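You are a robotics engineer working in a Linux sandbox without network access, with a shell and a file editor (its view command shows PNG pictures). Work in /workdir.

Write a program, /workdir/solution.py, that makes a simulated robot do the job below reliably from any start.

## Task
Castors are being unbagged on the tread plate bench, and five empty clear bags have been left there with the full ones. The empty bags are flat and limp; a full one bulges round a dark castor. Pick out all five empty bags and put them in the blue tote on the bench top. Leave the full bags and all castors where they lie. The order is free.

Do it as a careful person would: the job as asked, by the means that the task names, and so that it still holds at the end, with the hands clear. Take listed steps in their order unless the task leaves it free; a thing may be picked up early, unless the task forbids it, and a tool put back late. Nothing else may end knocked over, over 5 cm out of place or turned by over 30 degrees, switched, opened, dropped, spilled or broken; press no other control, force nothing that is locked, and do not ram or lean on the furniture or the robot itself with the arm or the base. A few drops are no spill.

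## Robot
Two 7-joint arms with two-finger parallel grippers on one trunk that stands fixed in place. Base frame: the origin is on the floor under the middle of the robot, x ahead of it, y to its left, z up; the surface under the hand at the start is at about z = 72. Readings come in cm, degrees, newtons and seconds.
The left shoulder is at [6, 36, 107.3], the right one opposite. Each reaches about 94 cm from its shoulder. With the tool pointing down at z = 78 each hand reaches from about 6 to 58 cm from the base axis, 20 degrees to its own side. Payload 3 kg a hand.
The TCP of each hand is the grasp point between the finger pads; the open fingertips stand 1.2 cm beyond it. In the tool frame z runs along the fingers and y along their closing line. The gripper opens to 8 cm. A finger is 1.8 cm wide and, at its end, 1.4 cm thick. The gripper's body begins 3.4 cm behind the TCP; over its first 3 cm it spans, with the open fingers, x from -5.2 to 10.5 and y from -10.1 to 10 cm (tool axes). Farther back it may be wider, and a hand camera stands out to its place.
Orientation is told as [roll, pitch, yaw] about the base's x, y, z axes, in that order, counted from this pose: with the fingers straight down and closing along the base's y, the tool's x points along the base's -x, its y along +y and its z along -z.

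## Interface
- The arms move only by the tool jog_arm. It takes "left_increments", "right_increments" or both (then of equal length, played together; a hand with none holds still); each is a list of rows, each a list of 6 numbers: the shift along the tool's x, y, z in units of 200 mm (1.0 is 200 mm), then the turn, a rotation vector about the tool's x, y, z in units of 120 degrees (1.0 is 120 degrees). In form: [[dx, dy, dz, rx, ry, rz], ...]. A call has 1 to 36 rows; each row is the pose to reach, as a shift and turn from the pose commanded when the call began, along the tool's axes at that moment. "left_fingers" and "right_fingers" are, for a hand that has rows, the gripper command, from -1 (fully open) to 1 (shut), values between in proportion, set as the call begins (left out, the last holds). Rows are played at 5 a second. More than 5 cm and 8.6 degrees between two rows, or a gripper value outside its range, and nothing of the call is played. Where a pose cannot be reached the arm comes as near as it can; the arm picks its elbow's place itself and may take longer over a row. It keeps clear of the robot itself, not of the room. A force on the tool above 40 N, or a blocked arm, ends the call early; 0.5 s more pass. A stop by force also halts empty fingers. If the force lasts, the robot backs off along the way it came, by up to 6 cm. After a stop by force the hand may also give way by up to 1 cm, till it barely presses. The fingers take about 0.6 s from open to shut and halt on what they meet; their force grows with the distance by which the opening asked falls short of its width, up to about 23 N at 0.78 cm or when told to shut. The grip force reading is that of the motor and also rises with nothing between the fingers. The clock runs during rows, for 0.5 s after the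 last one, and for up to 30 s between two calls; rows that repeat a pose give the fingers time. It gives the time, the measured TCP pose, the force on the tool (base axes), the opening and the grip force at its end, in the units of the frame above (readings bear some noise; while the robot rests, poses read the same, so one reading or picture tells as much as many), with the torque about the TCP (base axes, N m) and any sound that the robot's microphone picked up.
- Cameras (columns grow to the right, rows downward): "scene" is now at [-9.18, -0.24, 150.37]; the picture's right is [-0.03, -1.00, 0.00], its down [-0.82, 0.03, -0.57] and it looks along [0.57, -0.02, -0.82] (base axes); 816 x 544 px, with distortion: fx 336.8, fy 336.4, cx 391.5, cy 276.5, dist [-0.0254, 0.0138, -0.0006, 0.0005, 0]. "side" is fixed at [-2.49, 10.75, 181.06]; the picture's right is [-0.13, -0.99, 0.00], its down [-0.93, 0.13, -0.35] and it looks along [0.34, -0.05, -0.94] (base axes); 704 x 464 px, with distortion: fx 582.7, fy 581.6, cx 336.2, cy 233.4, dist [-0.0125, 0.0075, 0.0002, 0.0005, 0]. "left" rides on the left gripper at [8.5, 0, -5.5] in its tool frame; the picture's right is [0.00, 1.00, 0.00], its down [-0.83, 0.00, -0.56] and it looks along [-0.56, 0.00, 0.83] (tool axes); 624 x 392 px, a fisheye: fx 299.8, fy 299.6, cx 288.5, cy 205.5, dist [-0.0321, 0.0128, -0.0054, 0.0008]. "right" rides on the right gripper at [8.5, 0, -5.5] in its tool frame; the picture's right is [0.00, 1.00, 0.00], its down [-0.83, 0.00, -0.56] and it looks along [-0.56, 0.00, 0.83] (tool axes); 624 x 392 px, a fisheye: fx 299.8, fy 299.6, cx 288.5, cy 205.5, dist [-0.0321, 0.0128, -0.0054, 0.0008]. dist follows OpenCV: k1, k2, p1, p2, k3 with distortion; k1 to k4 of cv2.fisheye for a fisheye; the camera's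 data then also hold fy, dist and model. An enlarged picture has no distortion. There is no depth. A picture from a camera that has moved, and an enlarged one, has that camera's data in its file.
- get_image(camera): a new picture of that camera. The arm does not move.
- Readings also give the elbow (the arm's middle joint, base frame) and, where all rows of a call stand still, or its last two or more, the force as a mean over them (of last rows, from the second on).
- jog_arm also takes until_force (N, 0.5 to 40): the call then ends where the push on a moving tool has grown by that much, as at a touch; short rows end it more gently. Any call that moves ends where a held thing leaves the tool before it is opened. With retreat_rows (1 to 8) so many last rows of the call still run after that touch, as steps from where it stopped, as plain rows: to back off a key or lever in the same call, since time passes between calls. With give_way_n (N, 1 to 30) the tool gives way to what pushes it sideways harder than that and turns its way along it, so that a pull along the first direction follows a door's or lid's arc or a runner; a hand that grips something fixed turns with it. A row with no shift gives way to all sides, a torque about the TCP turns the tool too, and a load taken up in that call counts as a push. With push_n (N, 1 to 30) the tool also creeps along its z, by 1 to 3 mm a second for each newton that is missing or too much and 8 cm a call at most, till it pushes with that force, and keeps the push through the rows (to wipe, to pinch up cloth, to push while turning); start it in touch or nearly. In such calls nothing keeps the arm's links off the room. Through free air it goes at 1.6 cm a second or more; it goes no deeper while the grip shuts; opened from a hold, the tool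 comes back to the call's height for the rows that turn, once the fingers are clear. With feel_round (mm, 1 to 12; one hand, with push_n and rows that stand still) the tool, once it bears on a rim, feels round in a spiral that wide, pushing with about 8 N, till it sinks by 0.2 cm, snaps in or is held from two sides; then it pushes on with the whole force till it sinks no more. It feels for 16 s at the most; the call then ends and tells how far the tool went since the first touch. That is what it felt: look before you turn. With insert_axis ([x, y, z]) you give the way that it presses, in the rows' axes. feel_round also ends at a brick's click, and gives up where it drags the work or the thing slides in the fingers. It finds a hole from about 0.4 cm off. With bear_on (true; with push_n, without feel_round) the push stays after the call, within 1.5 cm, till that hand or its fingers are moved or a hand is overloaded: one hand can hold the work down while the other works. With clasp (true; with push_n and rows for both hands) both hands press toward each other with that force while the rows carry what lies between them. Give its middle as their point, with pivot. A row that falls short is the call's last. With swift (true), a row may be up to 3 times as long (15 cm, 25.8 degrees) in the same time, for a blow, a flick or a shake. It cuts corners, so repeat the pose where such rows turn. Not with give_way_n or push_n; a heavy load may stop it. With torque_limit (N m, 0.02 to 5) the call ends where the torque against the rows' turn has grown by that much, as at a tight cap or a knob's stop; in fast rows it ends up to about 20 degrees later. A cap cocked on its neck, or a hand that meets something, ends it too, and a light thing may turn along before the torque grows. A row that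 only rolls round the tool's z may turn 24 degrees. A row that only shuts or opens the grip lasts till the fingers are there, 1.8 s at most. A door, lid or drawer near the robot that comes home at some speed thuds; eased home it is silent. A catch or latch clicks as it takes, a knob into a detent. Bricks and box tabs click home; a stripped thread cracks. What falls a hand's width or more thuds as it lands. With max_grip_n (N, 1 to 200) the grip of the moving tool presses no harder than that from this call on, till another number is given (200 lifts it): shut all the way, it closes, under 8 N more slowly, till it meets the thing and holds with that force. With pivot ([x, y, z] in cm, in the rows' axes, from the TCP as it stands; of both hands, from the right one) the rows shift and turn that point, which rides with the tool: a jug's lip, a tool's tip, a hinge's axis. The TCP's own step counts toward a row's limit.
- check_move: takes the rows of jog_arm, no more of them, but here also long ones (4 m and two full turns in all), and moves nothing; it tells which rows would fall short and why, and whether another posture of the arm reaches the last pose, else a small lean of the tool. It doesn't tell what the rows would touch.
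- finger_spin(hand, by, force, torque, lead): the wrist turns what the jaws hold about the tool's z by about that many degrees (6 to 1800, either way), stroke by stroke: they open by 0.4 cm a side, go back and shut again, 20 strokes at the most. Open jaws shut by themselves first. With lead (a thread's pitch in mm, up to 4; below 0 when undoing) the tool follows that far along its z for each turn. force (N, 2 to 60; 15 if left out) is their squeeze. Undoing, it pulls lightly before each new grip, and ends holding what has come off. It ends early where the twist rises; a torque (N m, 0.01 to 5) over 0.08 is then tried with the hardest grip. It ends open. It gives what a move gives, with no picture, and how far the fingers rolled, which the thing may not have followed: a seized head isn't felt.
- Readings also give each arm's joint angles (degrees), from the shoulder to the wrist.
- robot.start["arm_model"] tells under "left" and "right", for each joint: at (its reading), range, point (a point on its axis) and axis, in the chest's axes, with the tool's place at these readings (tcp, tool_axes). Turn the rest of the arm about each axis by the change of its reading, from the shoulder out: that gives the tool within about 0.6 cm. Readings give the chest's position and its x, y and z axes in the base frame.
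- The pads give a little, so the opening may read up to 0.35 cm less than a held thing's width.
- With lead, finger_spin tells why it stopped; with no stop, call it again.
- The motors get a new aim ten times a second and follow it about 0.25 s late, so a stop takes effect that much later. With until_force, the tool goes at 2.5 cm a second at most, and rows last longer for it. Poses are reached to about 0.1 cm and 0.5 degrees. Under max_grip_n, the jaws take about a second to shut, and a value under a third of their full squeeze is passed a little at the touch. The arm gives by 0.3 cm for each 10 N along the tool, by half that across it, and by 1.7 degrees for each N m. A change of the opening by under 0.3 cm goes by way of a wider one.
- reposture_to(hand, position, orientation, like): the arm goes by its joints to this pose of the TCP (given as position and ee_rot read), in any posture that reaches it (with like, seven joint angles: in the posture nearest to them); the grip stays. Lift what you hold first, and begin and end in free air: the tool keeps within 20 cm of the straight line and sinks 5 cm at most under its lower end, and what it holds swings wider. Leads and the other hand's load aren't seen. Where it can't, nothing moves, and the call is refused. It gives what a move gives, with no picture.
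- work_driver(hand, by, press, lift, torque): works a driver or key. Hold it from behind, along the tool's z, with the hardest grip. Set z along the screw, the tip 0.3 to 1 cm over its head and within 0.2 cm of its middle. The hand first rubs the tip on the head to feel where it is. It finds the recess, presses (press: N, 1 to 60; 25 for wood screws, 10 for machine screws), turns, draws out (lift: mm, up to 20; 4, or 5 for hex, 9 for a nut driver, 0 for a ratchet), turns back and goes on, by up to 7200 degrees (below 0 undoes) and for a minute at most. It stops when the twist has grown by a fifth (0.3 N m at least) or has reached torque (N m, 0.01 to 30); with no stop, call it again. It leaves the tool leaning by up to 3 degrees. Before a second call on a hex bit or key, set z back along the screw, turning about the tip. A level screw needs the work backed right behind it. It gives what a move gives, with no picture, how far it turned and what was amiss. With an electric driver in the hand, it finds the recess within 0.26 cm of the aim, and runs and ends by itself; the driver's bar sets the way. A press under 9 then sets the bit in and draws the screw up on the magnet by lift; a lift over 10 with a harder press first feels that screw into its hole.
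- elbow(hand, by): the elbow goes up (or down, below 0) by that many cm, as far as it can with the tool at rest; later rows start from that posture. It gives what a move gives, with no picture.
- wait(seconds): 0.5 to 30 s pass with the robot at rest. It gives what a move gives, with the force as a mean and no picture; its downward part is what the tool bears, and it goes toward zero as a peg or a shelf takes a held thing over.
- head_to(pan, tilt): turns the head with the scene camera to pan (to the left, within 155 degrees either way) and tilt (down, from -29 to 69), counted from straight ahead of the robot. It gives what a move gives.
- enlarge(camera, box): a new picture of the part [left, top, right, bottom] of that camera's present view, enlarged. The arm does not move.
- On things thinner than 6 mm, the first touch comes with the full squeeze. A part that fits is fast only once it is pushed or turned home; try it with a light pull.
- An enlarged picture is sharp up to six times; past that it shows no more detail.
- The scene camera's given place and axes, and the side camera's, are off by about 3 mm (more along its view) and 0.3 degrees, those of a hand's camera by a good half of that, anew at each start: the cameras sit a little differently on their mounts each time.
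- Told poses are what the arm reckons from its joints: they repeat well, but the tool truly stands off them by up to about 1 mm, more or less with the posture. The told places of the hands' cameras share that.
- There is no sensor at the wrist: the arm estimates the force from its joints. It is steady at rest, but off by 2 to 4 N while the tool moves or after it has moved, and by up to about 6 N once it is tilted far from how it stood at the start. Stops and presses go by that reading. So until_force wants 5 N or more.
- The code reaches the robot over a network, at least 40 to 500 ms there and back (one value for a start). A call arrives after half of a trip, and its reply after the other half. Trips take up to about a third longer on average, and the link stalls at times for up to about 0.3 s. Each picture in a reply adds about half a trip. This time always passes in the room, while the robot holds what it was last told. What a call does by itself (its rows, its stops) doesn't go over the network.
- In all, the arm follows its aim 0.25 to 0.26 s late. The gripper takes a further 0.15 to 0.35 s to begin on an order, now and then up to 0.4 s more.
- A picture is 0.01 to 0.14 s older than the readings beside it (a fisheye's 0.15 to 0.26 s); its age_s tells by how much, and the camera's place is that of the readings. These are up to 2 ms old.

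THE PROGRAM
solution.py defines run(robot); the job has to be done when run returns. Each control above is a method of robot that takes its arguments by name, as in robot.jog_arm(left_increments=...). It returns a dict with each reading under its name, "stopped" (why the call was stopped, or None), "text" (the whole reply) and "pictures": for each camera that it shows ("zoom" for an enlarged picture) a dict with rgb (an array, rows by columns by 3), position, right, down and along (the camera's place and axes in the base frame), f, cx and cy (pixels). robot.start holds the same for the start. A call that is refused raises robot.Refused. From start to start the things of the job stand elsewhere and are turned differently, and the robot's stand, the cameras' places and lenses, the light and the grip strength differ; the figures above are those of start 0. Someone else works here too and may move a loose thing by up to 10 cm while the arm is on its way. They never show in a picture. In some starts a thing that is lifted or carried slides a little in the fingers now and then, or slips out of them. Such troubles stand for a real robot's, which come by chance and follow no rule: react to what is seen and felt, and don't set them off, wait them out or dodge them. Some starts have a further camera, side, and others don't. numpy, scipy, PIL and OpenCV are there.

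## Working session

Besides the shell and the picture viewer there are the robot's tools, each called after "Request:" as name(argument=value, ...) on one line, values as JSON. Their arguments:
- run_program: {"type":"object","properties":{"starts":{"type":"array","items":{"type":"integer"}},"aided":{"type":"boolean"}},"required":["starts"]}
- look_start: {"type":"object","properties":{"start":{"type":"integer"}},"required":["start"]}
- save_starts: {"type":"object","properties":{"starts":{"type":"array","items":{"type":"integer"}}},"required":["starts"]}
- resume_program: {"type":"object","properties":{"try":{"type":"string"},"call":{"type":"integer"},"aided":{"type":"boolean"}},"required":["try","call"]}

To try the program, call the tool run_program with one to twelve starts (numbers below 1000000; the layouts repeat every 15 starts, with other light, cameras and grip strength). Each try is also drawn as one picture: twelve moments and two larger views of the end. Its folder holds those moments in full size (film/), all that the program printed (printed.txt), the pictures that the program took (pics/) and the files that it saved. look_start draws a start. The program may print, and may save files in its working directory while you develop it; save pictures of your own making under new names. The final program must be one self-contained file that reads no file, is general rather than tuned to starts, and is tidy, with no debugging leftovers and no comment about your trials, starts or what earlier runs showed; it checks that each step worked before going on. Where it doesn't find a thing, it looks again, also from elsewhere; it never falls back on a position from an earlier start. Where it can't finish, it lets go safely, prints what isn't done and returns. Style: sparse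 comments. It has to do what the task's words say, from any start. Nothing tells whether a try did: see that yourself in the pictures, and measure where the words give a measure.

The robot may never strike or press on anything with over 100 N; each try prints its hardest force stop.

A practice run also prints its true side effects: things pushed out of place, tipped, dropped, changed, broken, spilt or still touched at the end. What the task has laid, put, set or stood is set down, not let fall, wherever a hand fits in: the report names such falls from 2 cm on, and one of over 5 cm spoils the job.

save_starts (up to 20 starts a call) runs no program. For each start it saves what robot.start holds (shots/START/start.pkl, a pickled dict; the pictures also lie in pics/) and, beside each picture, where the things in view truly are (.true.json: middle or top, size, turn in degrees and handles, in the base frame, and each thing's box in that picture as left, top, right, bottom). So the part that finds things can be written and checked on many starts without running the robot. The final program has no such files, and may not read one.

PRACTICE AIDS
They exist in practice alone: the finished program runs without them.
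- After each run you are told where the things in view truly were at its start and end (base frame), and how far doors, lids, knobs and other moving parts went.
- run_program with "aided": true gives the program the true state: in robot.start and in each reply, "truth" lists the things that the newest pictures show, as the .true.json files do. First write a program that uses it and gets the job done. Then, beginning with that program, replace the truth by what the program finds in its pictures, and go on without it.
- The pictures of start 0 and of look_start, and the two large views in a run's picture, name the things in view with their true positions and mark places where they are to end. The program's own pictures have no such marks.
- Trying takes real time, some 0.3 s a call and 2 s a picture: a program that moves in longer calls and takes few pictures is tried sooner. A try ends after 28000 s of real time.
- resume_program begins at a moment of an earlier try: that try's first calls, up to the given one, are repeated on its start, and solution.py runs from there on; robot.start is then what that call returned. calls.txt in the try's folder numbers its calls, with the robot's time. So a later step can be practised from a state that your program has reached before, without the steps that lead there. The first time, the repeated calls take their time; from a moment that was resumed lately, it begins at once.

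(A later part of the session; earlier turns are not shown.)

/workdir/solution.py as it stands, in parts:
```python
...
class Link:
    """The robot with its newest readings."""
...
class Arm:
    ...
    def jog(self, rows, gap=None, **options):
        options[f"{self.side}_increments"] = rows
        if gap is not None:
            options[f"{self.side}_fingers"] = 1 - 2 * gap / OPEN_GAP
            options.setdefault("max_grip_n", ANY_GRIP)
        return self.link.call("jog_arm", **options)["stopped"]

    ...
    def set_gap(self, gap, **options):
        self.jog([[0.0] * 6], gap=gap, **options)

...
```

Request:
run_program(starts=[20012,30003,45004,60005,75008,90001,105006,120007,135009,150010,165014,180012])

```text
start 20012: the program ran to its end; ended at 227 s after 106 calls; force stops 0; side effects: none; picture: runs/016_start20012/film.png
truly, at the start (base frame, cm): leftmost empty polythene bag of the heap middle [41.3, -3.2, 73.0]; blue tote middle [47.2, 24.7, 78.0], turned -90.0 degrees; empty polythene bag middle [31.6, -15.3, 72.9]; empty polythene bag middle [41.5, -28.8, 73.0]; empty polythene bag middle [31.7, -40.6, 72.9]; frontmost empty polythene bag of the heap middle [42.3, -48.7, 73.1]; full polythene bag middle [57.1, -33.9, 74.0]; castor wheel middle [57.6, -34.9, 73.6], turned to -0.0 degrees (shut 0.0, open 360.0); front left full polythene bag of the heap middle [58.0, -6.7, 74.1]; castor fork middle [59.5, -34.1, 74.0], turned to -2.2 degrees (shut 0.0, open 360.0); front-row full polythene bag second from the right middle [57.3, -45.6, 74.0]; castor wheel middle [54.6, -46.7, 73.6], turned to -0.4 degrees (shut 0.0, open 360.0); castor fork middle [56.4, -45.7, 74.0], turned to -2.6 degrees (shut 0.0, open 360.0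); castor fork middle [57.8, -9.1, 74.0], turned to -1.6 degrees (shut 0.0, open 360.0); castor wheel middle [57.0, -7.2, 73.6], turned to -0.1 degrees (shut 0.0, open 360.0); castor out of the front-row bag second from the ri middle [58.3, -45.2, 74.5], turned -89.0 degrees
truly, at the end (base frame, cm): leftmost empty polythene bag of the heap middle [37.2, 28.2, 72.9]; blue tote middle [47.2, 24.7, 78.0], turned -90.0 degrees; empty polythene bag middle [38.9, 27.0, 73.6]; empty polythene bag middle [35.7, 25.1, 74.6]; empty polythene bag middle [38.4, 30.3, 75.4]; frontmost empty polythene bag of the heap middle [49.1, 29.7, 73.6]
truly, parts that move: castor wheel turns from 0 (shut) to 360 (open) degrees: -0 at the start, -0 to -0 on the way, -0 at the end; castor fork turns from 0 (shut) to 360 (open) degrees: -2.2 at the start, -2.2 to -2.2 on the way, -2.2 at the end; castor wheel turns from 0 (shut) to 360 (open) degrees: -0.4 at the start, -0.4 to -0.4 on the way, -0.4 at the end; castor fork turns from 0 (shut) to 360 (open) degrees: -2.6 at the start, -2.6 to -2.6 on the way, -2.6 at the end; castor fork turns from 0 (shut) to 360 (open) degrees: -1.6 at the start, -1.6 to -1.6 on the way, -1.6 at the end; castor wheel turns from 0 (shut) to 360 (open) degrees: -0.1 at the start, -0.1 to -0.1 on the way, -0.1 at the end; castor fork turns from 0 (shut) to 360 (open) degrees: -1.2 at the start, -1.2 to -1.2 on the way, -1.2 at the end; castor wheel turns from 0 (shut) to 360 (open) degrees: -0 at the start, -0 to -0 on the way, -0 at the end
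All five empty bags are in the tote.

start 30003: the program ran to its end; ended at 254 s after 121 calls; force stops 0; side effects: none; picture: runs/016_start30003/film.png
truly, at the start (base frame, cm): leftmost empty polythene bag of the heap middle [36.3, 41.8, 73.0]; blue tote middle [48.7, 68.0, 78.0], turned -90.0 degrees; empty polythene bag middle [26.6, 29.7, 72.9]; empty polythene bag middle [36.5, 16.2, 73.0]; empty polythene bag middle [26.7, 4.4, 72.9]; frontmost empty polythene bag of the heap middle [37.3, -3.7, 73.1]; castor out of the front-row bag second from the ri middle [53.3, -0.2, 74.5], turned -89.0 degrees; front-row full polythene bag second from the right middle [52.3, -0.6, 74.0]; castor fork middle [51.4, -0.7, 74.0], turned to -2.6 degrees (shut 0.0, open 360.0); castor wheel middle [49.6, -1.7, 73.6], turned to -0.4 degrees (shut 0.0, open 360.0); full polythene bag middle [52.1, 11.1, 74.0]; castor fork middle [54.5, 10.9, 74.0], turned to -2.2 degrees (shut 0.0, open 360.0); castor wheel middle [52.6, 10.1, 73.6], turned to -0.0 degrees (shut 0.0, open 360.0); bagged castor middle [56.5, 11.2, 74.5], turned -95.0 degrees; bagged castor middle [50.0, -12.2, 74.5], turned 90.0 degrees; full polythene bag middle [51.3, -11.8, 74.0]
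truly, at the end (base frame, cm): leftmost empty polythene bag of the heap middle [38.7, 70.5, 73.2]; blue tote middle [48.7, 68.0, 78.0], turned -90.0 degrees; empty polythene bag middle [53.0, 71.9, 74.4]; empty polythene bag middle [46.0, 73.3, 73.4]; empty polythene bag middle [60.5, 70.5, 73.4]; frontmost empty polythene bag of the heap middle [43.1, 68.8, 74.4]; left open welder feed lever middle [35.3, -72.6, 79.1], turned to 0.0 degrees (shut 0.0, open 75.0); left open welder voltage knob middle [20.9, -80.3, 78.5], turned to 0.0 degrees (shut 0.0, open 270.0); left open welder pressure arm middle [30.8, -71.7, 75.9], turned to 0.5 degrees (shut 0.0, open 40.0)
truly, parts that move: castor fork turns from 0 (shut) to 360 (open) degrees: -2.6 at the start, -2.6 to -2.6 on the way, -2.6 at the end; castor wheel turns from 0 (shut) to 360 (open) degrees: -0.4 at the start, -0.4 to -0.4 on the way, -0.4 at the end; castor fork turns from 0 (shut) to 360 (open) degrees: -2.2 at the start, -2.2 to -2.2 on the way, -2.2 at the end; castor wheel turns from 0 (shut) to 360 (open) degrees: -0 at the start, -0 to -0 on the way, -0 at the end; castor wheel turns from 0 (shut) to 360 (open) degrees: -0.1 at the start, -0.1 to -0.1 on the way, -0.1 at the end; castor fork turns from 0 (shut) to 360 (open) degrees: -1.6 at the start, -1.6 to -1.6 on the way, -1.6 at the end; castor wheel turns from 0 (shut) to 360 (open) degrees: -0.1 at the start, -0.1 to -0.1 on the way, -0.1 at the end; castor fork turns from 0 (shut) to 360 (open) degrees: -1.6 at the start, -1.6 to -1.6 on the way, -1.6 at the end
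All five empty bags are in the tote.

start 45004: the program ran to its end; ended at 233 s after 103 calls; force stops 0; side effects: none; picture: runs/016_start45004/film.png
truly, at the start (base frame, cm): leftmost empty polythene bag of the heap middle [71.3, -33.2, 73.0]; blue tote middle [68.6, -7.0, 78.0], turned -90.0 degrees; empty polythene bag middle [61.6, -45.3, 72.9]; empty polythene bag middle [71.5, -58.8, 73.0]; empty polythene bag middle [61.7, -70.7, 72.9]; frontmost empty polythene bag of the heap middle [72.3, -78.7, 73.1]
truly, at the end (base frame, cm): leftmost empty polythene bag of the heap middle [61.2, 1.4, 73.3]; blue tote middle [68.6, -7.0, 78.0], turned -90.0 degrees; empty polythene bag middle [67.0, -3.8, 73.2]; empty polythene bag middle [60.4, -5.1, 74.2]; empty polythene bag middle [73.3, -7.9, 73.7]; frontmost empty polythene bag of the heap middle [69.1, -1.9, 75.0]
truly, parts that move: castor wheel turns from 0 (shut) to 360 (open) degrees: -0.1 at the start, -0.1 to -0.1 on the way, -0.1 at the end; castor fork turns from 0 (shut) to 360 (open) degrees: -1.6 at the start, -1.6 to -1.6 on the way, -1.6 at the end; castor fork turns from 0 (shut) to 360 (open) degrees: -1.2 at the start, -1.2 to -1.2 on the way, -1.2 at the end; castor wheel turns from 0 (shut) to 360 (open) degrees: -0 at the start, -0 to -0 on the way, -0 at the end; tool drawer slides from 0 (shut) to 340 (open) mm: 0 at the start, 0 to 0 on the way, 0 at the end; castor wheel turns from 0 (shut) to 360 (open) degrees: -0.1 at the start, -0.1 to -0.1 on the way, -0.1 at the end; castor fork turns from 0 (shut) to 360 (open) degrees: -1.6 at the start, -1.6 to -1.6 on the way, -1.6 at the end; castor fork turns from 0 (shut) to 360 (open) degrees: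 -1.9 at the start, -1.9 to -1.9 on the way, -1.9 at the end
All five empty bags are in the tote.

start 60005: the program ran to its end; ended at 238 s after 117 calls; force stops 0; side effects: none; picture: runs/016_start60005/film.png
truly, at the start (base frame, cm): leftmost empty polythene bag of the heap middle [41.3, -3.2, 73.0]; blue tote middle [37.9, 23.0, 78.0], turned -90.0 degrees; empty polythene bag middle [31.6, -15.3, 72.9]; empty polythene bag middle [41.5, -28.8, 73.0]; empty polythene bag middle [31.7, -40.6, 72.9]; frontmost empty polythene bag of the heap middle [42.3, -48.7, 73.1]; front left full polythene bag of the heap middle [58.0, -6.7, 74.1]; bagged castor middle [69.8, -0.8, 74.5], turned 92.0 degrees; castor out of the front left bag of the heap middle [58.1, -11.0, 74.5], turned 176.0 degrees; castor fork middle [57.8, -9.1, 74.0], turned to -1.6 degrees (shut 0.0, open 360.0); full polythene bag middle [71.1, -0.4, 74.2]; castor wheel middle [57.0, -7.2, 73.6], turned to -0.1 degrees (shut 0.0, open 360.0); castor fork middle [71.7, -0.3, 74.0], turned to -1.9 degrees (shut 0.0, open 360.0); castor wheel middle [73.6, 0.7, 73.6], turned to -0.1 degrees (shut 0.0, open 360.0); bagged castor middle [72.4, -12.1, 74.5], turned -89.0 degrees; full polythene bag middle [71.1, -12.5, 73.9]
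truly, at the end (base frame, cm): leftmost empty polythene bag of the heap middle [28.4, 25.2, 73.0]; blue tote middle [37.9, 23.0, 78.0], turned -90.0 degrees; empty polythene bag middle [34.7, 23.9, 73.6]; empty polythene bag middle [26.8, 21.0, 74.9]; empty polythene bag middle [37.2, 27.4, 74.6]; frontmost empty polythene bag of the heap middle [45.0, 20.9, 73.5]
truly, parts that move: castor fork turns from 0 (shut) to 360 (open) degrees: -1.6 at the start, -1.6 to -1.6 on the way, -1.6 at the end; castor wheel turns from 0 (shut) to 360 (open) degrees: -0.1 at the start, -0.1 to -0.1 on the way, -0.1 at the end; castor fork turns from 0 (shut) to 360 (open) degrees: -1.9 at the start, -1.9 to -1.9 on the way, -1.9 at the end; castor wheel turns from 0 (shut) to 360 (open) degrees: -0.1 at the start, -0.1 to -0.1 on the way, -0.1 at the end; castor wheel turns from 0 (shut) to 360 (open) degrees: -0 at the start, -0 to -0 on the way, -0 at the end; castor fork turns from 0 (shut) to 360 (open) degrees: -2.2 at the start, -2.2 to -2.2 on the way, -2.2 at the end; castor fork turns from 0 (shut) to 360 (open) degrees: -2.6 at the start, -2.6 to -2.6 on the way, -2.6 at the end; castor wheel turns from 0 (shut) to 360 (open) degrees: -0.4 at the start, -0.4 to -0.4 on the way, -0.4 at the end
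All five empty bags are in the tote.

start 75008: the program ran to its end; ended at 268 s after 133 calls; force stops 2, the hardest at 40 N; side effects: none; picture: runs/016_start75008/film.png
truly, at the start (base frame, cm): leftmost empty polythene bag of the heap middle [36.3, 61.8, 73.0]; blue tote middle [36.3, 90.9, 78.0], turned 93.0 degrees; empty polythene bag middle [26.6, 49.7, 72.9]; empty polythene bag middle [36.5, 36.2, 73.0]; empty polythene bag middle [26.7, 24.3, 72.9]; frontmost empty polythene bag of the heap middle [37.3, 16.3, 73.1]; bagged castor middle [50.0, 7.8, 74.5], turned 90.0 degrees; full polythene bag middle [51.3, 8.2, 74.0]; castor fork middle [52.0, 8.3, 74.0], turned to -1.5 degrees (shut 0.0, open 360.0); castor wheel middle [53.8, 9.2, 73.6], turned to -0.1 degrees (shut 0.0, open 360.0); front-row full polythene bag second from the right middle [52.3, 19.4, 74.0]; castor out of the front-row bag second from the ri middle [53.3, 19.8, 74.5], turned -89.0 degrees; castor fork middle [51.4, 19.2, 74.0], turned to -2.6 degrees (shut 0.0, open 360.0); castor wheel middle [49.6, 18.3, 73.6], turned to -0.4 degrees (shut 0.0, open 360.0); bagged castor middle [51.0, 45.5, 74.5], turned -5.0 degrees; full polythene bag middle [51.4, 43.9, 74.0]
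truly, at the end (base frame, cm): leftmost empty polythene bag of the heap middle [30.5, 92.1, 73.2]; blue tote middle [36.3, 90.9, 78.0], turned 93.0 degrees; empty polythene bag middle [39.5, 90.9, 73.2]; empty polythene bag middle [43.7, 87.8, 73.6]; empty polythene bag middle [34.9, 89.0, 74.8]; frontmost empty polythene bag of the heap middle [46.4, 89.6, 74.5]; left open welder voltage knob middle [20.9, -60.3, 78.5], turned to 0.0 degrees (shut 0.0, open 270.0); left open welder feed lever middle [35.3, -52.6, 79.1], turned to 0.0 degrees (shut 0.0, open 75.0); right open welder feed lever middle [39.3, -77.7, 79.1], turned to 0.0 degrees (shut 0.0, open 75.0)
truly, parts that move: castor fork turns from 0 (shut) to 360 (open) degrees: -1.5 at the start, -1.5 to -1.5 on the way, -1.5 at the end; castor wheel turns from 0 (shut) to 360 (open) degrees: -0.1 at the start, -0.1 to -0.1 on the way, -0.1 at the end; castor fork turns from 0 (shut) to 360 (open) degrees: -2.6 at the start, -2.6 to -2.6 on the way, -2.6 at the end; castor wheel turns from 0 (shut) to 360 (open) degrees: -0.4 at the start, -0.4 to -0.4 on the way, -0.4 at the end; castor fork turns from 0 (shut) to 360 (open) degrees: -1.2 at the start, -1.2 to -1.2 on the way, -1.2 at the end; castor wheel turns from 0 (shut) to 360 (open) degrees: -0 at the start, -0 to -0 on the way, -0 at the end; castor wheel turns from 0 (shut) to 360 (open) degrees: -0 at the start, -0 to -0 on the way, -0 at the end; castor fork turns from 0 (shut) to 360 (open) degrees: -2.2 at the start, -2.2 to -2.2 on the way, -2.2 at the end
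All five empty bags are in the tote.

start 90001: the program ran to its end; ended at 267 s after 105 calls; force stops 0; side effects: none; picture: runs/016_start90001/film.png
truly, at the start (base frame, cm): leftmost empty polythene bag of the heap middle [36.3, 1.8, 73.0]; blue tote middle [44.7, 28.0, 78.0], turned -90.0 degrees; empty polythene bag middle [26.6, -10.3, 72.9]; empty polythene bag middle [36.5, -23.8, 73.0]; empty polythene bag middle [26.7, -35.6, 72.9]; frontmost empty polythene bag of the heap middle [37.3, -43.7, 73.1]; bagged castor middle [64.8, 4.2, 74.5], turned 92.0 degrees; front left full polythene bag of the heap middle [53.0, -1.7, 74.1]; castor out of the front left bag of the heap middle [53.1, -6.0, 74.5], turned 176.0 degrees; castor fork middle [52.8, -4.1, 74.0], turned to -1.6 degrees (shut 0.0, open 360.0); full polythene bag middle [66.1, 4.6, 74.2]; castor out of the front-row bag second from the ri middle [53.3, -40.2, 74.5], turned -89.0 degrees; front-row full polythene bag second from the right middle [52.3, -40.6, 74.0]; castor wheel middle [52.0, -2.2, 73.6], turned to -0.1 degrees (shut 0.0, open 360.0); castor fork middle [66.7, 4.7, 74.0], turned to -1.9 degrees (shut 0.0, open 360.0); castor fork middle [51.4, -40.7, 74.0], turned to -2.6 degrees (shut 0.0, open 360.0)
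truly, at the end (base frame, cm): leftmost empty polythene bag of the heap middle [47.5, 32.4, 72.8]; blue tote middle [44.7, 28.0, 78.0], turned -90.0 degrees; empty polythene bag middle [46.6, 30.0, 73.9]; empty polythene bag middle [42.6, 33.9, 74.2]; empty polythene bag middle [53.9, 32.4, 74.7]; frontmost empty polythene bag of the heap middle [49.2, 34.4, 74.8]
truly, parts that move: castor fork turns from 0 (shut) to 360 (open) degrees: -1.6 at the start, -1.6 to -1.6 on the way, -1.6 at the end; castor wheel turns from 0 (shut) to 360 (open) degrees: -0.1 at the start, -0.1 to -0.1 on the way, -0.1 at the end; castor fork turns from 0 (shut) to 360 (open) degrees: -1.9 at the start, -1.9 to -1.9 on the way, -1.9 at the end; castor fork turns from 0 (shut) to 360 (open) degrees: -2.6 at the start, -2.6 to -2.6 on the way, -2.6 at the end; castor wheel turns from 0 (shut) to 360 (open) degrees: -0.4 at the start, -0.4 to -0.4 on the way, -0.4 at the end; castor fork turns from 0 (shut) to 360 (open) degrees: -1.5 at the start, -1.5 to -1.5 on the way, -1.5 at the end; castor wheel turns from 0 (shut) to 360 (open) degrees: -0.1 at the start, -0.1 to -0.1 on the way, -0.1 at the end; castor wheel turns from 0 (shut) to 360 (open) degrees: -0.1 at the start, -0.1 to -0.1 on the way, -0.1 at the end
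All five empty bags are in the tote.

start 105006: the program ran to its end; ended at 281 s after 129 calls; force stops 1, the hardest at 40 N; side effects: none; picture: runs/016_start105006/film.png
truly, at the start (base frame, cm): leftmost empty polythene bag of the heap middle [36.3, 61.8, 73.0]; blue tote middle [47.0, 91.4, 78.0], turned 92.0 degrees; empty polythene bag middle [26.6, 49.7, 72.9]; empty polythene bag middle [36.5, 36.2, 73.0]; empty polythene bag middle [26.7, 24.3, 72.9]; frontmost empty polythene bag of the heap middle [37.3, 16.3, 73.1]; bagged castor middle [51.0, 45.5, 74.5], turned -5.0 degrees; full polythene bag middle [51.4, 43.9, 74.0]; castor fork middle [51.3, 43.5, 74.0], turned to -1.2 degrees (shut 0.0, open 360.0); castor out of the front left bag of the heap middle [53.1, 54.0, 74.5], turned 176.0 degrees; castor wheel middle [52.1, 41.6, 73.6], turned to -0.0 degrees (shut 0.0, open 360.0); castor fork middle [52.8, 55.9, 74.0], turned to -1.6 degrees (shut 0.0, open 360.0); front left full polythene bag of the heap middle [53.1, 58.3, 74.1]; castor wheel middle [52.0, 57.8, 73.6], turned to -0.1 degrees (shut 0.0, open 360.0); bagged castor middle [50.0, 7.8, 74.5], turned 90.0 degrees; bagged castor middle [59.9, 41.2, 74.5], turned 80.0 degrees
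truly, at the end (base frame, cm): leftmost empty polythene bag of the heap middle [37.1, 90.7, 73.2]; blue tote middle [47.0, 91.4, 78.0], turned 92.0 degrees; empty polythene bag middle [43.3, 96.6, 73.3]; empty polythene bag middle [60.0, 94.8, 73.6]; empty polythene bag middle [40.9, 92.5, 74.5]; frontmost empty polythene bag of the heap middle [51.7, 92.6, 73.8]; left open welder voltage knob middle [20.9, -60.3, 78.5], turned to 0.0 degrees (shut 0.0, open 270.0); left open welder feed lever middle [35.3, -52.6, 79.1], turned to 0.0 degrees (shut 0.0, open 75.0); right open welder feed lever middle [39.3, -77.7, 79.1], turned to 0.0 degrees (shut 0.0, open 75.0)
truly, parts that move: castor fork turns from 0 (shut) to 360 (open) degrees: -1.2 at the start, -1.2 to -1.2 on the way, -1.2 at the end; castor wheel turns from 0 (shut) to 360 (open) degrees: -0 at the start, -0 to -0 on the way, -0 at the end; castor fork turns from 0 (shut) to 360 (open) degrees: -1.6 at the start, -1.6 to -1.6 on the way, -1.6 at the end; castor wheel turns from 0 (shut) to 360 (open) degrees: -0.1 at the start, -0.1 to -0.1 on the way, -0.1 at the end; tool drawer slides from 0 (shut) to 340 (open) mm: 0 at the start, 0 to 0 on the way, 0 at the end; castor wheel turns from 0 (shut) to 360 (open) degrees: -0.4 at the start, -0.4 to -0.4 on the way, -0.4 at the end; castor fork turns from 0 (shut) to 360 (open) degrees: -1.9 at the start, -1.9 to -1.9 on the way, -1.9 at the end; castor wheel turns from 0 (shut) to 360 (open) degrees: -0.1 at the start, -0.1 to -0.1 on the way, -0.1 at the end
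All five empty bags are in the tote.

start 120007: the program ran to its end; ended at 247 s after 117 calls; force stops 0; side effects: none; picture: runs/016_start120007/film.png
truly, at the start (base frame, cm): leftmost empty polythene bag of the heap middle [36.3, 11.8, 73.0]; blue tote middle [40.6, 39.1, 78.0], turned 95.0 degrees; empty polythene bag middle [26.6, -0.3, 72.9]; empty polythene bag middle [36.5, -13.8, 73.0]; empty polythene bag middle [26.7, -25.6, 72.9]; frontmost empty polythene bag of the heap middle [37.3, -33.7, 73.1]; front left full polythene bag of the heap middle [53.0, 8.3, 74.1]; castor out of the front-row bag second from the ri middle [53.3, -30.2, 74.5], turned -89.0 degrees; castor wheel middle [52.0, 7.8, 73.6], turned to -0.1 degrees (shut 0.0, open 360.0); front-row full polythene bag second from the right middle [52.3, -30.6, 74.0]; castor fork middle [51.4, -30.7, 74.0], turned to -2.6 degrees (shut 0.0, open 360.0); castor fork middle [52.8, 5.9, 74.0], turned to -1.6 degrees (shut 0.0, open 360.0); bagged castor middle [56.5, -18.8, 74.5], turned -95.0 degrees; bagged castor middle [64.8, 14.2, 74.5], turned 92.0 degrees; castor wheel middle [49.6, -31.7, 73.6], turned to -0.4 degrees (shut 0.0, open 360.0); full polythene bag middle [52.1, -18.9, 74.0]
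truly, at the end (base frame, cm): leftmost empty polythene bag of the heap middle [52.9, 42.6, 73.6]; blue tote middle [40.6, 39.1, 78.0], turned 95.0 degrees; empty polythene bag middle [41.7, 43.5, 73.2]; empty polythene bag middle [44.9, 33.1, 73.5]; empty polythene bag middle [32.6, 41.8, 73.6]; frontmost empty polythene bag of the heap middle [41.2, 44.2, 74.7]
truly, parts that move: castor wheel turns from 0 (shut) to 360 (open) degrees: -0.1 at the start, -0.1 to -0.1 on the way, -0.1 at the end; castor fork turns from 0 (shut) to 360 (open) degrees: -2.6 at the start, -2.6 to -2.6 on the way, -2.6 at the end; castor fork turns from 0 (shut) to 360 (open) degrees: -1.6 at the start, -1.6 to -1.6 on the way, -1.6 at the end; castor wheel turns from 0 (shut) to 360 (open) degrees: -0.4 at the start, -0.4 to -0.4 on the way, -0.4 at the end; castor fork turns from 0 (shut) to 360 (open) degrees: -1.9 at the start, -1.9 to -1.9 on the way, -1.9 at the end; castor wheel turns from 0 (shut) to 360 (open) degrees: -0.1 at the start, -0.1 to -0.1 on the way, -0.1 at the end; castor fork turns from 0 (shut) to 360 (open) degrees: -1.2 at the start, -1.2 to -1.2 on the way, -1.2 at the end; tool drawer slides from 0 (shut) to 340 (open) mm: 0 at the start, 0 to 0 on the way, 0 at the end
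All five empty bags are in the tote.

start 135009: the program ran to its end; ended at 246 s after 105 calls; force stops 0; side effects: none; picture: runs/016_start135009/film.png
truly, at the start (base frame, cm): leftmost empty polythene bag of the heap middle [36.3, 51.8, 73.0]; blue tote middle [35.7, 80.2, 78.0], turned 84.0 degrees; empty polythene bag middle [26.6, 39.7, 72.9]; empty polythene bag middle [36.5, 26.2, 73.0]; empty polythene bag middle [26.7, 14.3, 72.9]; frontmost empty polythene bag of the heap middle [37.3, 6.3, 73.1]; front left full polythene bag of the heap middle [53.1, 48.3, 74.1]; castor wheel middle [52.0, 47.8, 73.6], turned to -0.1 degrees (shut 0.0, open 360.0); castor fork middle [52.8, 45.9, 74.0], turned to -1.6 degrees (shut 0.0, open 360.0); castor out of the front left bag of the heap middle [53.1, 44.0, 74.5], turned 176.0 degrees; bagged castor middle [51.0, 35.5, 74.5], turned -5.0 degrees; bagged castor middle [64.8, 54.2, 74.5], turned 92.0 degrees; castor wheel middle [49.6, 8.3, 73.6], turned to -0.4 degrees (shut 0.0, open 360.0); front-row full polythene bag second from the right middle [52.3, 9.4, 74.0]; bagged castor middle [50.0, -2.2, 74.5], turned 90.0 degrees; castor fork middle [51.4, 9.2, 74.0], turned to -2.6 degrees (shut 0.0, open 360.0)
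truly, at the end (base frame, cm): leftmost empty polythene bag of the heap middle [29.2, 86.0, 73.2]; blue tote middle [35.7, 80.2, 78.0], turned 84.0 degrees; empty polythene bag middle [44.5, 81.5, 74.6]; empty polythene bag middle [33.7, 85.3, 73.6]; empty polythene bag middle [41.1, 81.1, 73.1]; frontmost empty polythene bag of the heap middle [31.6, 83.8, 75.0]; left open welder voltage knob middle [20.9, -70.3, 78.5], turned to 0.0 degrees (shut 0.0, open 270.0); left open welder feed lever middle [35.3, -62.6, 79.1], turned to 0.0 degrees (shut 0.0, open 75.0)
truly, parts that move: castor wheel turns from 0 (shut) to 360 (open) degrees: -0.1 at the start, -0.1 to -0.1 on the way, -0.1 at the end; castor fork turns from 0 (shut) to 360 (open) degrees: -1.6 at the start, -1.6 to -1.6 on the way, -1.6 at the end; castor wheel turns from 0 (shut) to 360 (open) degrees: -0.4 at the start, -0.4 to -0.4 on the way, -0.4 at the end; castor fork turns from 0 (shut) to 360 (open) degrees: -2.6 at the start, -2.6 to -2.6 on the way, -2.6 at the end; castor wheel turns from 0 (shut) to 360 (open) degrees: -0.1 at the start, -0.1 to -0.1 on the way, -0.1 at the end; castor fork turns from 0 (shut) to 360 (open) degrees: -1.2 at the start, -1.2 to -1.2 on the way, -1.2 at the end; castor fork turns from 0 (shut) to 360 (open) degrees: -1.9 at the start, -1.9 to -1.9 on the way, -1.9 at the end; castor wheel turns from 0 (shut) to 360 (open) degrees: -0 at the start, -0 to -0 on the way, -0 at the end
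All five empty bags are in the tote.

start 150010: the program ran to its end; ended at 219 s after 104 calls; force stops 0; side effects: none; picture: runs/016_start150010/film.png
truly, at the start (base frame, cm): leftmost empty polythene bag of the heap middle [81.3, -28.2, 73.0]; blue tote middle [78.5, -2.0, 78.0], turned -90.0 degrees; empty polythene bag middle [71.6, -40.3, 72.9]; empty polythene bag middle [81.5, -53.8, 73.0]; empty polythene bag middle [71.7, -65.7, 72.9]; frontmost empty polythene bag of the heap middle [82.3, -73.7, 73.1]
truly, at the end (base frame, cm): leftmost empty polythene bag of the heap middle [73.1, -8.4, 73.5]; blue tote middle [78.5, -2.0, 78.0], turned -90.0 degrees; empty polythene bag middle [72.1, 3.1, 73.3]; empty polythene bag middle [77.9, -0.7, 73.5]; empty polythene bag middle [73.1, 5.8, 74.8]; frontmost empty polythene bag of the heap middle [79.9, 0.4, 75.1]
truly, parts that move: castor wheel turns from 0 (shut) to 360 (open) degrees: -0.1 at the start, -0.1 to -0.1 on the way, -0.1 at the end; castor fork turns from 0 (shut) to 360 (open) degrees: -1.6 at the start, -1.6 to -1.6 on the way, -1.6 at the end; castor fork turns from 0 (shut) to 360 (open) degrees: -1.2 at the start, -1.2 to -1.2 on the way, -1.2 at the end; castor wheel turns from 0 (shut) to 360 (open) degrees: -0 at the start, -0 to -0 on the way, -0 at the end; tool drawer slides from 0 (shut) to 340 (open) mm: 0 at the start, 0 to 0 on the way, 0 at the end; castor wheel turns from 0 (shut) to 360 (open) degrees: -0.4 at the start, -0.4 to -0.4 on the way, -0.4 at the end; castor wheel turns from 0 (shut) to 360 (open) degrees: -0.1 at the start, -0.1 to -0.1 on the way, -0.1 at the end; castor fork turns from 0 (shut) to 360 (open) degrees: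 -1.6 at the start, -1.6 to -1.6 on the way, -1.6 at the end
All five empty bags are in the tote.

start 165014: the program ran to its end; ended at 252 s after 102 calls; force stops 0; side effects: none; picture: runs/016_start165014/film.png
truly, at the start (base frame, cm): leftmost empty polythene bag of the heap middle [76.3, -28.2, 73.0]; blue tote middle [72.7, -2.0, 78.0], turned -90.0 degrees; empty polythene bag middle [66.6, -40.3, 72.9]; empty polythene bag middle [76.5, -53.8, 73.0]; empty polythene bag middle [66.7, -65.7, 72.9]; frontmost empty polythene bag of the heap middle [77.3, -73.7, 73.1]
truly, at the end (base frame, cm): leftmost empty polythene bag of the heap middle [75.2, 2.7, 73.0]; blue tote middle [72.7, -2.0, 78.0], turned -90.0 degrees; empty polythene bag middle [77.4, 1.0, 73.9]; empty polythene bag middle [73.7, -1.4, 74.9]; empty polythene bag middle [83.3, -0.7, 74.0]; frontmost empty polythene bag of the heap middle [70.1, 3.3, 74.6]
truly, parts that move: castor wheel turns from 0 (shut) to 360 (open) degrees: -0.1 at the start, -0.1 to -0.1 on the way, -0.1 at the end; castor fork turns from 0 (shut) to 360 (open) degrees: -1.6 at the start, -1.6 to -1.6 on the way, -1.6 at the end; castor fork turns from 0 (shut) to 360 (open) degrees: -1.2 at the start, -1.2 to -1.2 on the way, -1.2 at the end; castor wheel turns from 0 (shut) to 360 (open) degrees: -0 at the start, -0 to -0 on the way, -0 at the end; tool drawer slides from 0 (shut) to 340 (open) mm: 0 at the start, 0 to 0 on the way, 0 at the end; castor wheel turns from 0 (shut) to 360 (open) degrees: -0.4 at the start, -0.4 to -0.4 on the way, -0.4 at the end; castor wheel turns from 0 (shut) to 360 (open) degrees: -0.1 at the start, -0.1 to -0.1 on the way, -0.1 at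 the end; castor fork turns from 0 (shut) to 360 (open) degrees: -1.6 at the start, -1.6 to -1.6 on the way, -1.6 at the end
All five empty bags are in the tote.

start 180012: the program ran to its end; ended at 263 s after 116 calls; force stops 0; side effects: none; picture: runs/016_start180012/film.png
truly, at the start (base frame, cm): leftmost empty polythene bag of the heap middle [41.3, -3.2, 73.0]; blue tote middle [41.1, 23.0, 78.0], turned -90.0 degrees; empty polythene bag middle [31.6, -15.3, 72.9]; empty polythene bag middle [41.5, -28.8, 73.0]; empty polythene bag middle [31.7, -40.6, 72.9]; frontmost empty polythene bag of the heap middle [42.3, -48.7, 73.1]; bagged castor middle [69.8, -0.8, 74.5], turned 92.0 degrees; full polythene bag middle [71.1, -0.4, 74.2]; castor fork middle [71.7, -0.3, 74.0], turned to -1.9 degrees (shut 0.0, open 360.0); castor wheel middle [73.6, 0.7, 73.6], turned to -0.1 degrees (shut 0.0, open 360.0); front left full polythene bag of the heap middle [58.0, -6.7, 74.1]; bagged castor middle [72.4, -12.1, 74.5], turned -89.0 degrees; castor wheel middle [57.0, -7.2, 73.6], turned to -0.1 degrees (shut 0.0, open 360.0); castor fork middle [57.8, -9.1, 74.0], turned to -1.6 degrees (shut 0.0, open 360.0); full polythene bag middle [71.1, -12.5, 73.9]; castor out of the front left bag of the heap middle [58.1, -11.0, 74.5], turned 176.0 degrees
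truly, at the end (base frame, cm): leftmost empty polythene bag of the heap middle [32.9, 26.8, 73.2]; blue tote middle [41.1, 23.0, 78.0], turned -90.0 degrees; empty polythene bag middle [38.9, 25.7, 73.3]; empty polythene bag middle [53.6, 25.4, 73.9]; empty polythene bag middle [39.6, 28.7, 74.9]; frontmost empty polythene bag of the heap middle [36.1, 24.4, 74.4]
truly, parts that move: castor fork turns from 0 (shut) to 360 (open) degrees: -1.9 at the start, -1.9 to -1.9 on the way, -1.9 at the end; castor wheel turns from 0 (shut) to 360 (open) degrees: -0.1 at the start, -0.1 to -0.1 on the way, -0.1 at the end; castor wheel turns from 0 (shut) to 360 (open) degrees: -0.1 at the start, -0.1 to -0.1 on the way, -0.1 at the end; castor fork turns from 0 (shut) to 360 (open) degrees: -1.6 at the start, -1.6 to -1.6 on the way, -1.6 at the end; castor wheel turns from 0 (shut) to 360 (open) degrees: -0.4 at the start, -0.4 to -0.4 on the way, -0.4 at the end; castor fork turns from 0 (shut) to 360 (open) degrees: -2.6 at the start, -2.6 to -2.6 on the way, -2.6 at the end; castor fork turns from 0 (shut) to 360 (open) degrees: -1.5 at the start, -1.5 to -1.5 on the way, -1.5 at the end; castor wheel turns from 0 (shut) to 360 (open) degrees: -0.1 at the start, -0.1 to -0.1 on the way, -0.1 at the end
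All five empty bags are in the tote.
```

```bash
cd /workdir; ls runs/016_start75008 runs/016_start75008/pics | head -30; cut -c1-220 runs/016_start75008/calls.txt | head -140
```

```text
runs/016_start75008:
calls.txt
film
film.png
pics
printed.txt
solution.py

runs/016_start75008/pics:
000_left.json
000_left.png
000_right.json
000_right.png
000_scene.json
000_scene.png
000_side.json
000_side.png
004_left.json
004_left.png
006_scene.json
006_scene.png
020_left.json
020_left.png
021_scene.json
021_scene.png
027_left.json
027_left.png
030_left.json
030_left.png
042_left.json
1 6.8 s jog_arm
2 9.3 s jog_arm
3 9.5 s get_image
4 10.8 s head_to
5 10.9 s get_image
6 11.5 s check_move
7 13.3 s jog_arm
8 19.2 s jog_arm
9 21.5 s jog_arm
10 23.9 s jog_arm
11 24.7 s jog_arm
12 28.1 s jog_arm
13 29.9 s jog_arm
14 30.2 s check_move
15 33.0 s jog_arm
16 33.1 s get_image
17 33.2 s get_image
18 34.8 s jog_arm
19 40.4 s jog_arm
20 42.0 s jog_arm
21 44.2 s jog_arm
22 44.3 s get_image
23 49.6 s jog_arm
24 49.7 s get_image
25 50.2 s check_move
26 52.0 s jog_arm
27 58.0 s jog_arm
28 60.3 s jog_arm
29 62.9 s jog_arm
30 63.7 s jog_arm
31 64.5 s jog_arm
32 65.7 s jog_arm
33 68.1 s jog_arm
34 68.2 s get_image
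35 71.3 s jog_arm
36 71.4 s get_image
37 71.9 s check_move
38 73.3 s jog_arm
39 76.9 s jog_arm
40 80.2 s jog_arm
41 82.4 s jog_arm
42 85.6 s jog_arm
43 86.4 s jog_arm
44 87.2 s jog_arm
45 88.4 s jog_arm
46 90.8 s jog_arm
47 90.9 s get_image
48 93.1 s jog_arm
49 93.2 s get_image
50 93.4 s get_image
51 94.1 s check_move
52 95.5 s jog_arm
53 99.1 s jog_arm
54 102.5 s jog_arm
55 104.4 s jog_arm
56 107.2 s jog_arm
57 108.0 s jog_arm
58 111.6 s jog_arm
59 113.4 s jog_arm
60 113.8 s check_move
61 117.3 s jog_arm
62 117.4 s get_image
63 117.6 s get_image
64 119.2 s jog_arm
65 124.8 s jog_arm
66 126.4 s jog_arm
67 128.6 s jog_arm
68 128.7 s get_image
69 133.9 s jog_arm
70 134.0 s get_image
71 134.6 s check_move
72 136.0 s jog_arm
73 141.9 s jog_arm
74 144.2 s jog_arm
75 146.6 s jog_arm
76 147.3 s jog_arm
77 150.9 s jog_arm
78 152.7 s jog_arm
79 153.1 s check_move
80 157.1 s jog_arm
81 157.2 s get_image
82 157.4 s get_image
83 159.0 s jog_arm
84 164.7 s jog_arm
85 166.3 s jog_arm
86 168.5 s jog_arm
87 168.6 s get_image
88 173.0 s jog_arm
89 176.2 s jog_arm
90 176.3 s get_image
91 176.8 s check_move
92 178.4 s jog_arm
93 182.1 s jog_arm
94 185.8 s jog_arm
95 187.9 s jog_arm
96 190.3 s jog_arm
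97 191.1 s jog_arm
98 194.9 s jog_arm
99 196.9 s jog_arm
100 197.2 s check_move
101 201.2 s jog_arm
102 204.9 s jog_arm
103 205.0 s get_image
104 205.2 s get_image
105 206.9 s jog_arm
106 212.6 s jog_arm
107 214.1 s jog_arm
108 216.3 s jog_arm
109 216.4 s get_image
110 222.2 s jog_arm
111 222.3 s get_image
112 222.8 s check_move
113 224.2 s jog_arm
114 230.2 s jog_arm
115 232.7 s jog_arm
116 238.3 s jog_arm
117 239.1 s jog_arm
118 240.4 s jog_arm
119 243.8 s jog_arm
120 245.6 s jog_arm
121 246.0 s check_move
122 249.3 s jog_arm
123 252.5 s jog_arm
124 252.6 s get_image
125 252.7 s get_image
126 254.4 s jog_arm
127 260.0 s jog_arm
128 261.8 s jog_arm
129 264.0 s jog_arm
130 264.1 s get_image
131 267.0 s jog_arm
132 268.3 s head_to
133 268.4 s get_image
```

View /workdir/runs/016_start75008/film.png

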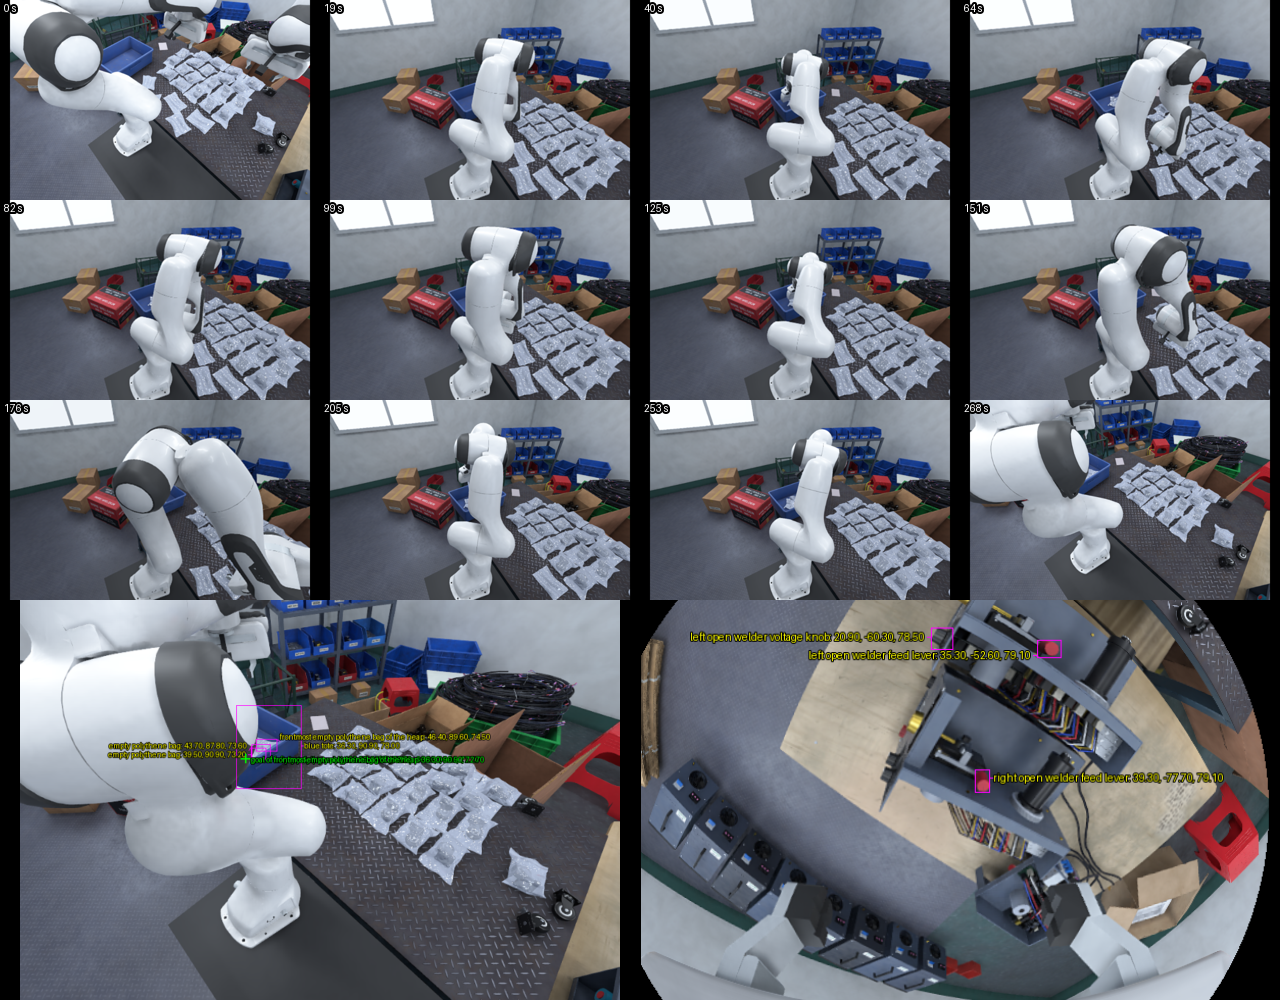

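```bash
cd /workdir; cmp solution.py runs/016_start75008/solution.py && cp solution.py dev/final_016.py; sed -n '22,62p' runs/016_start105006/calls.txt | tr '\n' ';'; echo
cat >> solution.py <<'E'


def run(robot):
    arm = Arm(Link(robot), "left")
    def show(tag):
        r = arm.link.readings
        print(tag, [r['left_'+k] for k in ('position','ee_rot','ft_force','finger_gap','grip_force')], r.get('stopped'))
    show('before')
    arm.set_gap(0, push_n=5)
    show('shut')
    arm.jog([[0, 0, -0.02, 0, 0, 0]])
    show('eased')
E
```

```text
22 46.9 s get_image;23 52.3 s jog_arm;24 52.5 s get_image;25 53.4 s check_move;26 54.9 s jog_arm;27 61.0 s jog_arm;28 63.4 s jog_arm;29 66.3 s jog_arm;30 67.3 s jog_arm;31 68.2 s jog_arm;32 69.7 s jog_arm;33 72.2 s jog_arm;34 72.5 s get_image;35 75.7 s jog_arm;36 76.0 s get_image;37 76.7 s check_move;38 78.2 s jog_arm;39 82.0 s jog_arm;40 85.5 s jog_arm;41 87.7 s jog_arm;42 91.0 s jog_arm;43 92.0 s jog_arm;44 92.9 s jog_arm;45 94.6 s jog_arm;46 97.1 s jog_arm;47 97.3 s get_image;48 99.8 s jog_arm;49 100.0 s get_image;50 100.8 s check_move;51 102.3 s jog_arm;52 108.7 s jog_arm;53 110.9 s jog_arm;54 112.8 s jog_arm;55 114.2 s jog_arm;56 117.9 s jog_arm;57 119.9 s jog_arm;58 120.3 s check_move;59 124.2 s jog_arm;60 124.5 s get_image;61 125.0 s get_image;62 126.8 s jog_arm;
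```

Request:
resume_program(try="016_start75008", call=41)

```text
start 75008: the program ran to its end; ended at 85 s after 2 calls; force stops 1, the hardest at 40 N; side effects: empty bag is still touched; picture: runs/017_start75008/film.png
truly, at the start (base frame, cm): leftmost empty polythene bag of the heap middle [36.3, 61.8, 73.0]; blue tote middle [36.3, 90.9, 78.0], turned 93.0 degrees; empty polythene bag middle [26.6, 49.7, 72.9]; empty polythene bag middle [36.5, 36.2, 73.0]; empty polythene bag middle [26.7, 24.3, 72.9]; frontmost empty polythene bag of the heap middle [37.3, 16.3, 73.1]; bagged castor middle [50.0, 7.8, 74.5], turned 90.0 degrees; full polythene bag middle [51.3, 8.2, 74.0]; castor fork middle [52.0, 8.3, 74.0], turned to -1.5 degrees (shut 0.0, open 360.0); castor wheel middle [53.8, 9.2, 73.6], turned to -0.1 degrees (shut 0.0, open 360.0); front-row full polythene bag second from the right middle [52.3, 19.4, 74.0]; castor out of the front-row bag second from the ri middle [53.3, 19.8, 74.5], turned -89.0 degrees; castor fork middle [51.4, 19.2, 74.0], turned to -2.6 degrees (shut 0.0, open 360.0); castor wheel middle [49.6, 18.3, 73.6], turned to -0.4 degrees (shut 0.0, open 360.0); bagged castor middle [51.0, 45.5, 74.5], turned -5.0 degrees; full polythene bag middle [51.4, 43.9, 74.0]
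truly, at the end (base frame, cm): leftmost empty polythene bag of the heap middle [35.2, 93.4, 73.6]; blue tote middle [36.3, 90.9, 78.0], turned 93.0 degrees; empty polythene bag middle [26.8, 49.5, 72.9]; empty polythene bag middle [36.5, 36.0, 73.1]; empty polythene bag middle [26.6, 23.8, 72.9]; frontmost empty polythene bag of the heap middle [37.3, 16.3, 73.1]; tool drawer middle [34.2, 67.0, 59.9], slid to 0.0 (shut 0.0, open 34.0); bagged castor middle [51.0, 45.5, 74.5], turned -5.0 degrees; castor fork middle [51.3, 43.5, 74.0], turned to -1.2 degrees (shut 0.0, open 360.0); full polythene bag middle [51.4, 43.9, 74.0]; castor wheel middle [52.0, 57.8, 73.6], turned to -0.1 degrees (shut 0.0, open 360.0); castor wheel middle [52.1, 41.6, 73.6], turned to -0.0 degrees (shut 0.0, open 360.0); castor fork middle [52.8, 55.9, 74.0], turned to -1.6 degrees (shut 0.0, open 360.0); castor out of the front left bag of the heap middle [53.1, 54.0, 74.5], turned 176.0 degrees; front left full polythene bag of the heap middle [53.1, 58.3, 74.1]; full polythene bag middle [52.1, 31.1, 74.0]
truly, parts that move: castor fork turns from 0 (shut) to 360 (open) degrees: -1.5 at the start, -1.5 to -1.5 on the way, -1.5 at the end; castor wheel turns from 0 (shut) to 360 (open) degrees: -0.1 at the start, -0.1 to -0.1 on the way, -0.1 at the end; castor fork turns from 0 (shut) to 360 (open) degrees: -2.6 at the start, -2.6 to -2.6 on the way, -2.6 at the end; castor wheel turns from 0 (shut) to 360 (open) degrees: -0.4 at the start, -0.4 to -0.4 on the way, -0.4 at the end; castor fork turns from 0 (shut) to 360 (open) degrees: -1.2 at the start, -1.2 to -1.2 on the way, -1.2 at the end; castor wheel turns from 0 (shut) to 360 (open) degrees: -0 at the start, -0 to -0 on the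 way, -0 at the end; castor wheel turns from 0 (shut) to 360 (open) degrees: -0 at the start, -0 to -0 on the way, -0 at the end; castor fork turns from 0 (shut) to 360 (open) degrees: -2.2 at the start, -2.2 to -2.2 on the way, -2.2 at the end
before [[26.36, 49.83, 73.62], [0.1, 21.9, 34.4], [0.6, -0.8, 1.4], 5.5, 0.0] stopped in row 8 (left hand): the force on the tool changed by as much as was asked; the commanded pose now lies on the row's line, as far along as the tool got
shut [[26.37, 49.84, 73.68], [0.0, 21.8, 34.4], [1.4, -0.7, 3.7], 0.13, 35.6] stopped in row 1 (left hand): the force on the tool passed its limit at 40 N (the readings are from after the stop); the commanded pose is now the measured one
eased [[26.54, 49.95, 73.99], [0.0, 21.8, 34.4], [1.5, -0.2, -0.7], 0.13, 36.5] None
```

Request:
resume_program(try="016_start75008", call=55)

```text
start 75008: the program ran to its end; ended at 108 s after 2 calls; force stops 1, the hardest at 40 N; side effects: empty bag is still touched; picture: runs/018_start75008/film.png
truly, at the start (base frame, cm): leftmost empty polythene bag of the heap middle [36.3, 61.8, 73.0]; blue tote middle [36.3, 90.9, 78.0], turned 93.0 degrees; empty polythene bag middle [26.6, 49.7, 72.9]; empty polythene bag middle [36.5, 36.2, 73.0]; empty polythene bag middle [26.7, 24.3, 72.9]; frontmost empty polythene bag of the heap middle [37.3, 16.3, 73.1]; bagged castor middle [50.0, 7.8, 74.5], turned 90.0 degrees; full polythene bag middle [51.3, 8.2, 74.0]; castor fork middle [52.0, 8.3, 74.0], turned to -1.5 degrees (shut 0.0, open 360.0); castor wheel middle [53.8, 9.2, 73.6], turned to -0.1 degrees (shut 0.0, open 360.0); front-row full polythene bag second from the right middle [52.3, 19.4, 74.0]; castor out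 of the front-row bag second from the ri middle [53.3, 19.8, 74.5], turned -89.0 degrees; castor fork middle [51.4, 19.2, 74.0], turned to -2.6 degrees (shut 0.0, open 360.0); castor wheel middle [49.6, 18.3, 73.6], turned to -0.4 degrees (shut 0.0, open 360.0); bagged castor middle [51.0, 45.5, 74.5], turned -5.0 degrees; full polythene bag middle [51.4, 43.9, 74.0]
truly, at the end (base frame, cm): leftmost empty polythene bag of the heap middle [35.2, 93.4, 73.6]; blue tote middle [36.3, 90.9, 78.0], turned 93.0 degrees; empty polythene bag middle [25.9, 50.0, 73.2]; empty polythene bag middle [36.5, 36.0, 73.1]; empty polythene bag middle [26.6, 23.8, 72.9]; frontmost empty polythene bag of the heap middle [37.3, 16.3, 73.1]; tool drawer middle [34.2, 67.0, 59.9], slid to 0.0 (shut 0.0, open 34.0); bagged castor middle [51.0, 45.5, 74.5], turned -5.0 degrees; castor fork middle [51.3, 43.5, 74.0], turned to -1.2 degrees (shut 0.0, open 360.0); full polythene bag middle [51.4, 43.9, 74.0]; castor wheel middle [52.0, 57.8, 73.6], turned to -0.1 degrees (shut 0.0, open 360.0); castor fork middle [52.8, 55.9, 74.0], turned to -1.6 degrees (shut 0.0, open 360.0); castor out of the front left bag of the heap middle [53.1, 54.0, 74.5], turned 176.0 degrees; castor wheel middle [52.1, 41.6, 73.6], turned to -0.0 degrees (shut 0.0, open 360.0); front left full polythene bag of the heap middle [53.1, 58.3, 74.1]; full polythene bag middle [52.1, 31.1, 74.0]
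truly, parts that move: castor fork turns from 0 (shut) to 360 (open) degrees: -1.5 at the start, -1.5 to -1.5 on the way, -1.5 at the end; castor wheel turns from 0 (shut) to 360 (open) degrees: -0.1 at the start, -0.1 to -0.1 on the way, -0.1 at the end; castor fork turns from 0 (shut) to 360 (open) degrees: -2.6 at the start, -2.6 to -2.6 on the way, -2.6 at the end; castor wheel turns from 0 (shut) to 360 (open) degrees: -0.4 at the start, -0.4 to -0.4 on the way, -0.4 at the end; tool drawer slides from 0 (shut) to 340 (open) mm: 0 at the start, 0 to 0 on the way, 0 at the end; castor fork turns from 0 (shut) to 360 (open) degrees: -1.2 at the start, -1.2 to -1.2 on the way, -1.2 at the end; castor wheel turns from 0 (shut) to 360 (open) degrees: -0.1 at the start, -0.1 to -0.1 on the way, -0.1 at the end; castor wheel turns from 0 (shut) to 360 (open) degrees: -0 at the start, -0 to -0 on the way, -0 at the end
before [[25.67, 50.53, 73.62], [0.1, 22.1, 36.2], [-0.5, -0.4, 1.0], 5.55, 0.0] stopped in row 7 (left hand): the force on the tool changed by as much as was asked; the commanded pose now lies on the row's line, as far along as the tool got
shut [[25.67, 50.57, 73.7], [0.0, 21.9, 36.6], [1.0, 0.0, 0.9], 0.16, 35.8] stopped in row 1 (left hand): the force on the tool passed its limit at 40 N (the readings are from after the stop); the commanded pose is now the measured one
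eased [[25.7, 50.63, 73.96], [0.0, 22.1, 36.6], [-0.3, -0.2, -0.4], 0.16, 35.5] None
```

```bash
cd /workdir; cp dev/final_016.py solution.py; cmp solution.py runs/016_start75008/solution.py && echo restored
```

```text
restored
```

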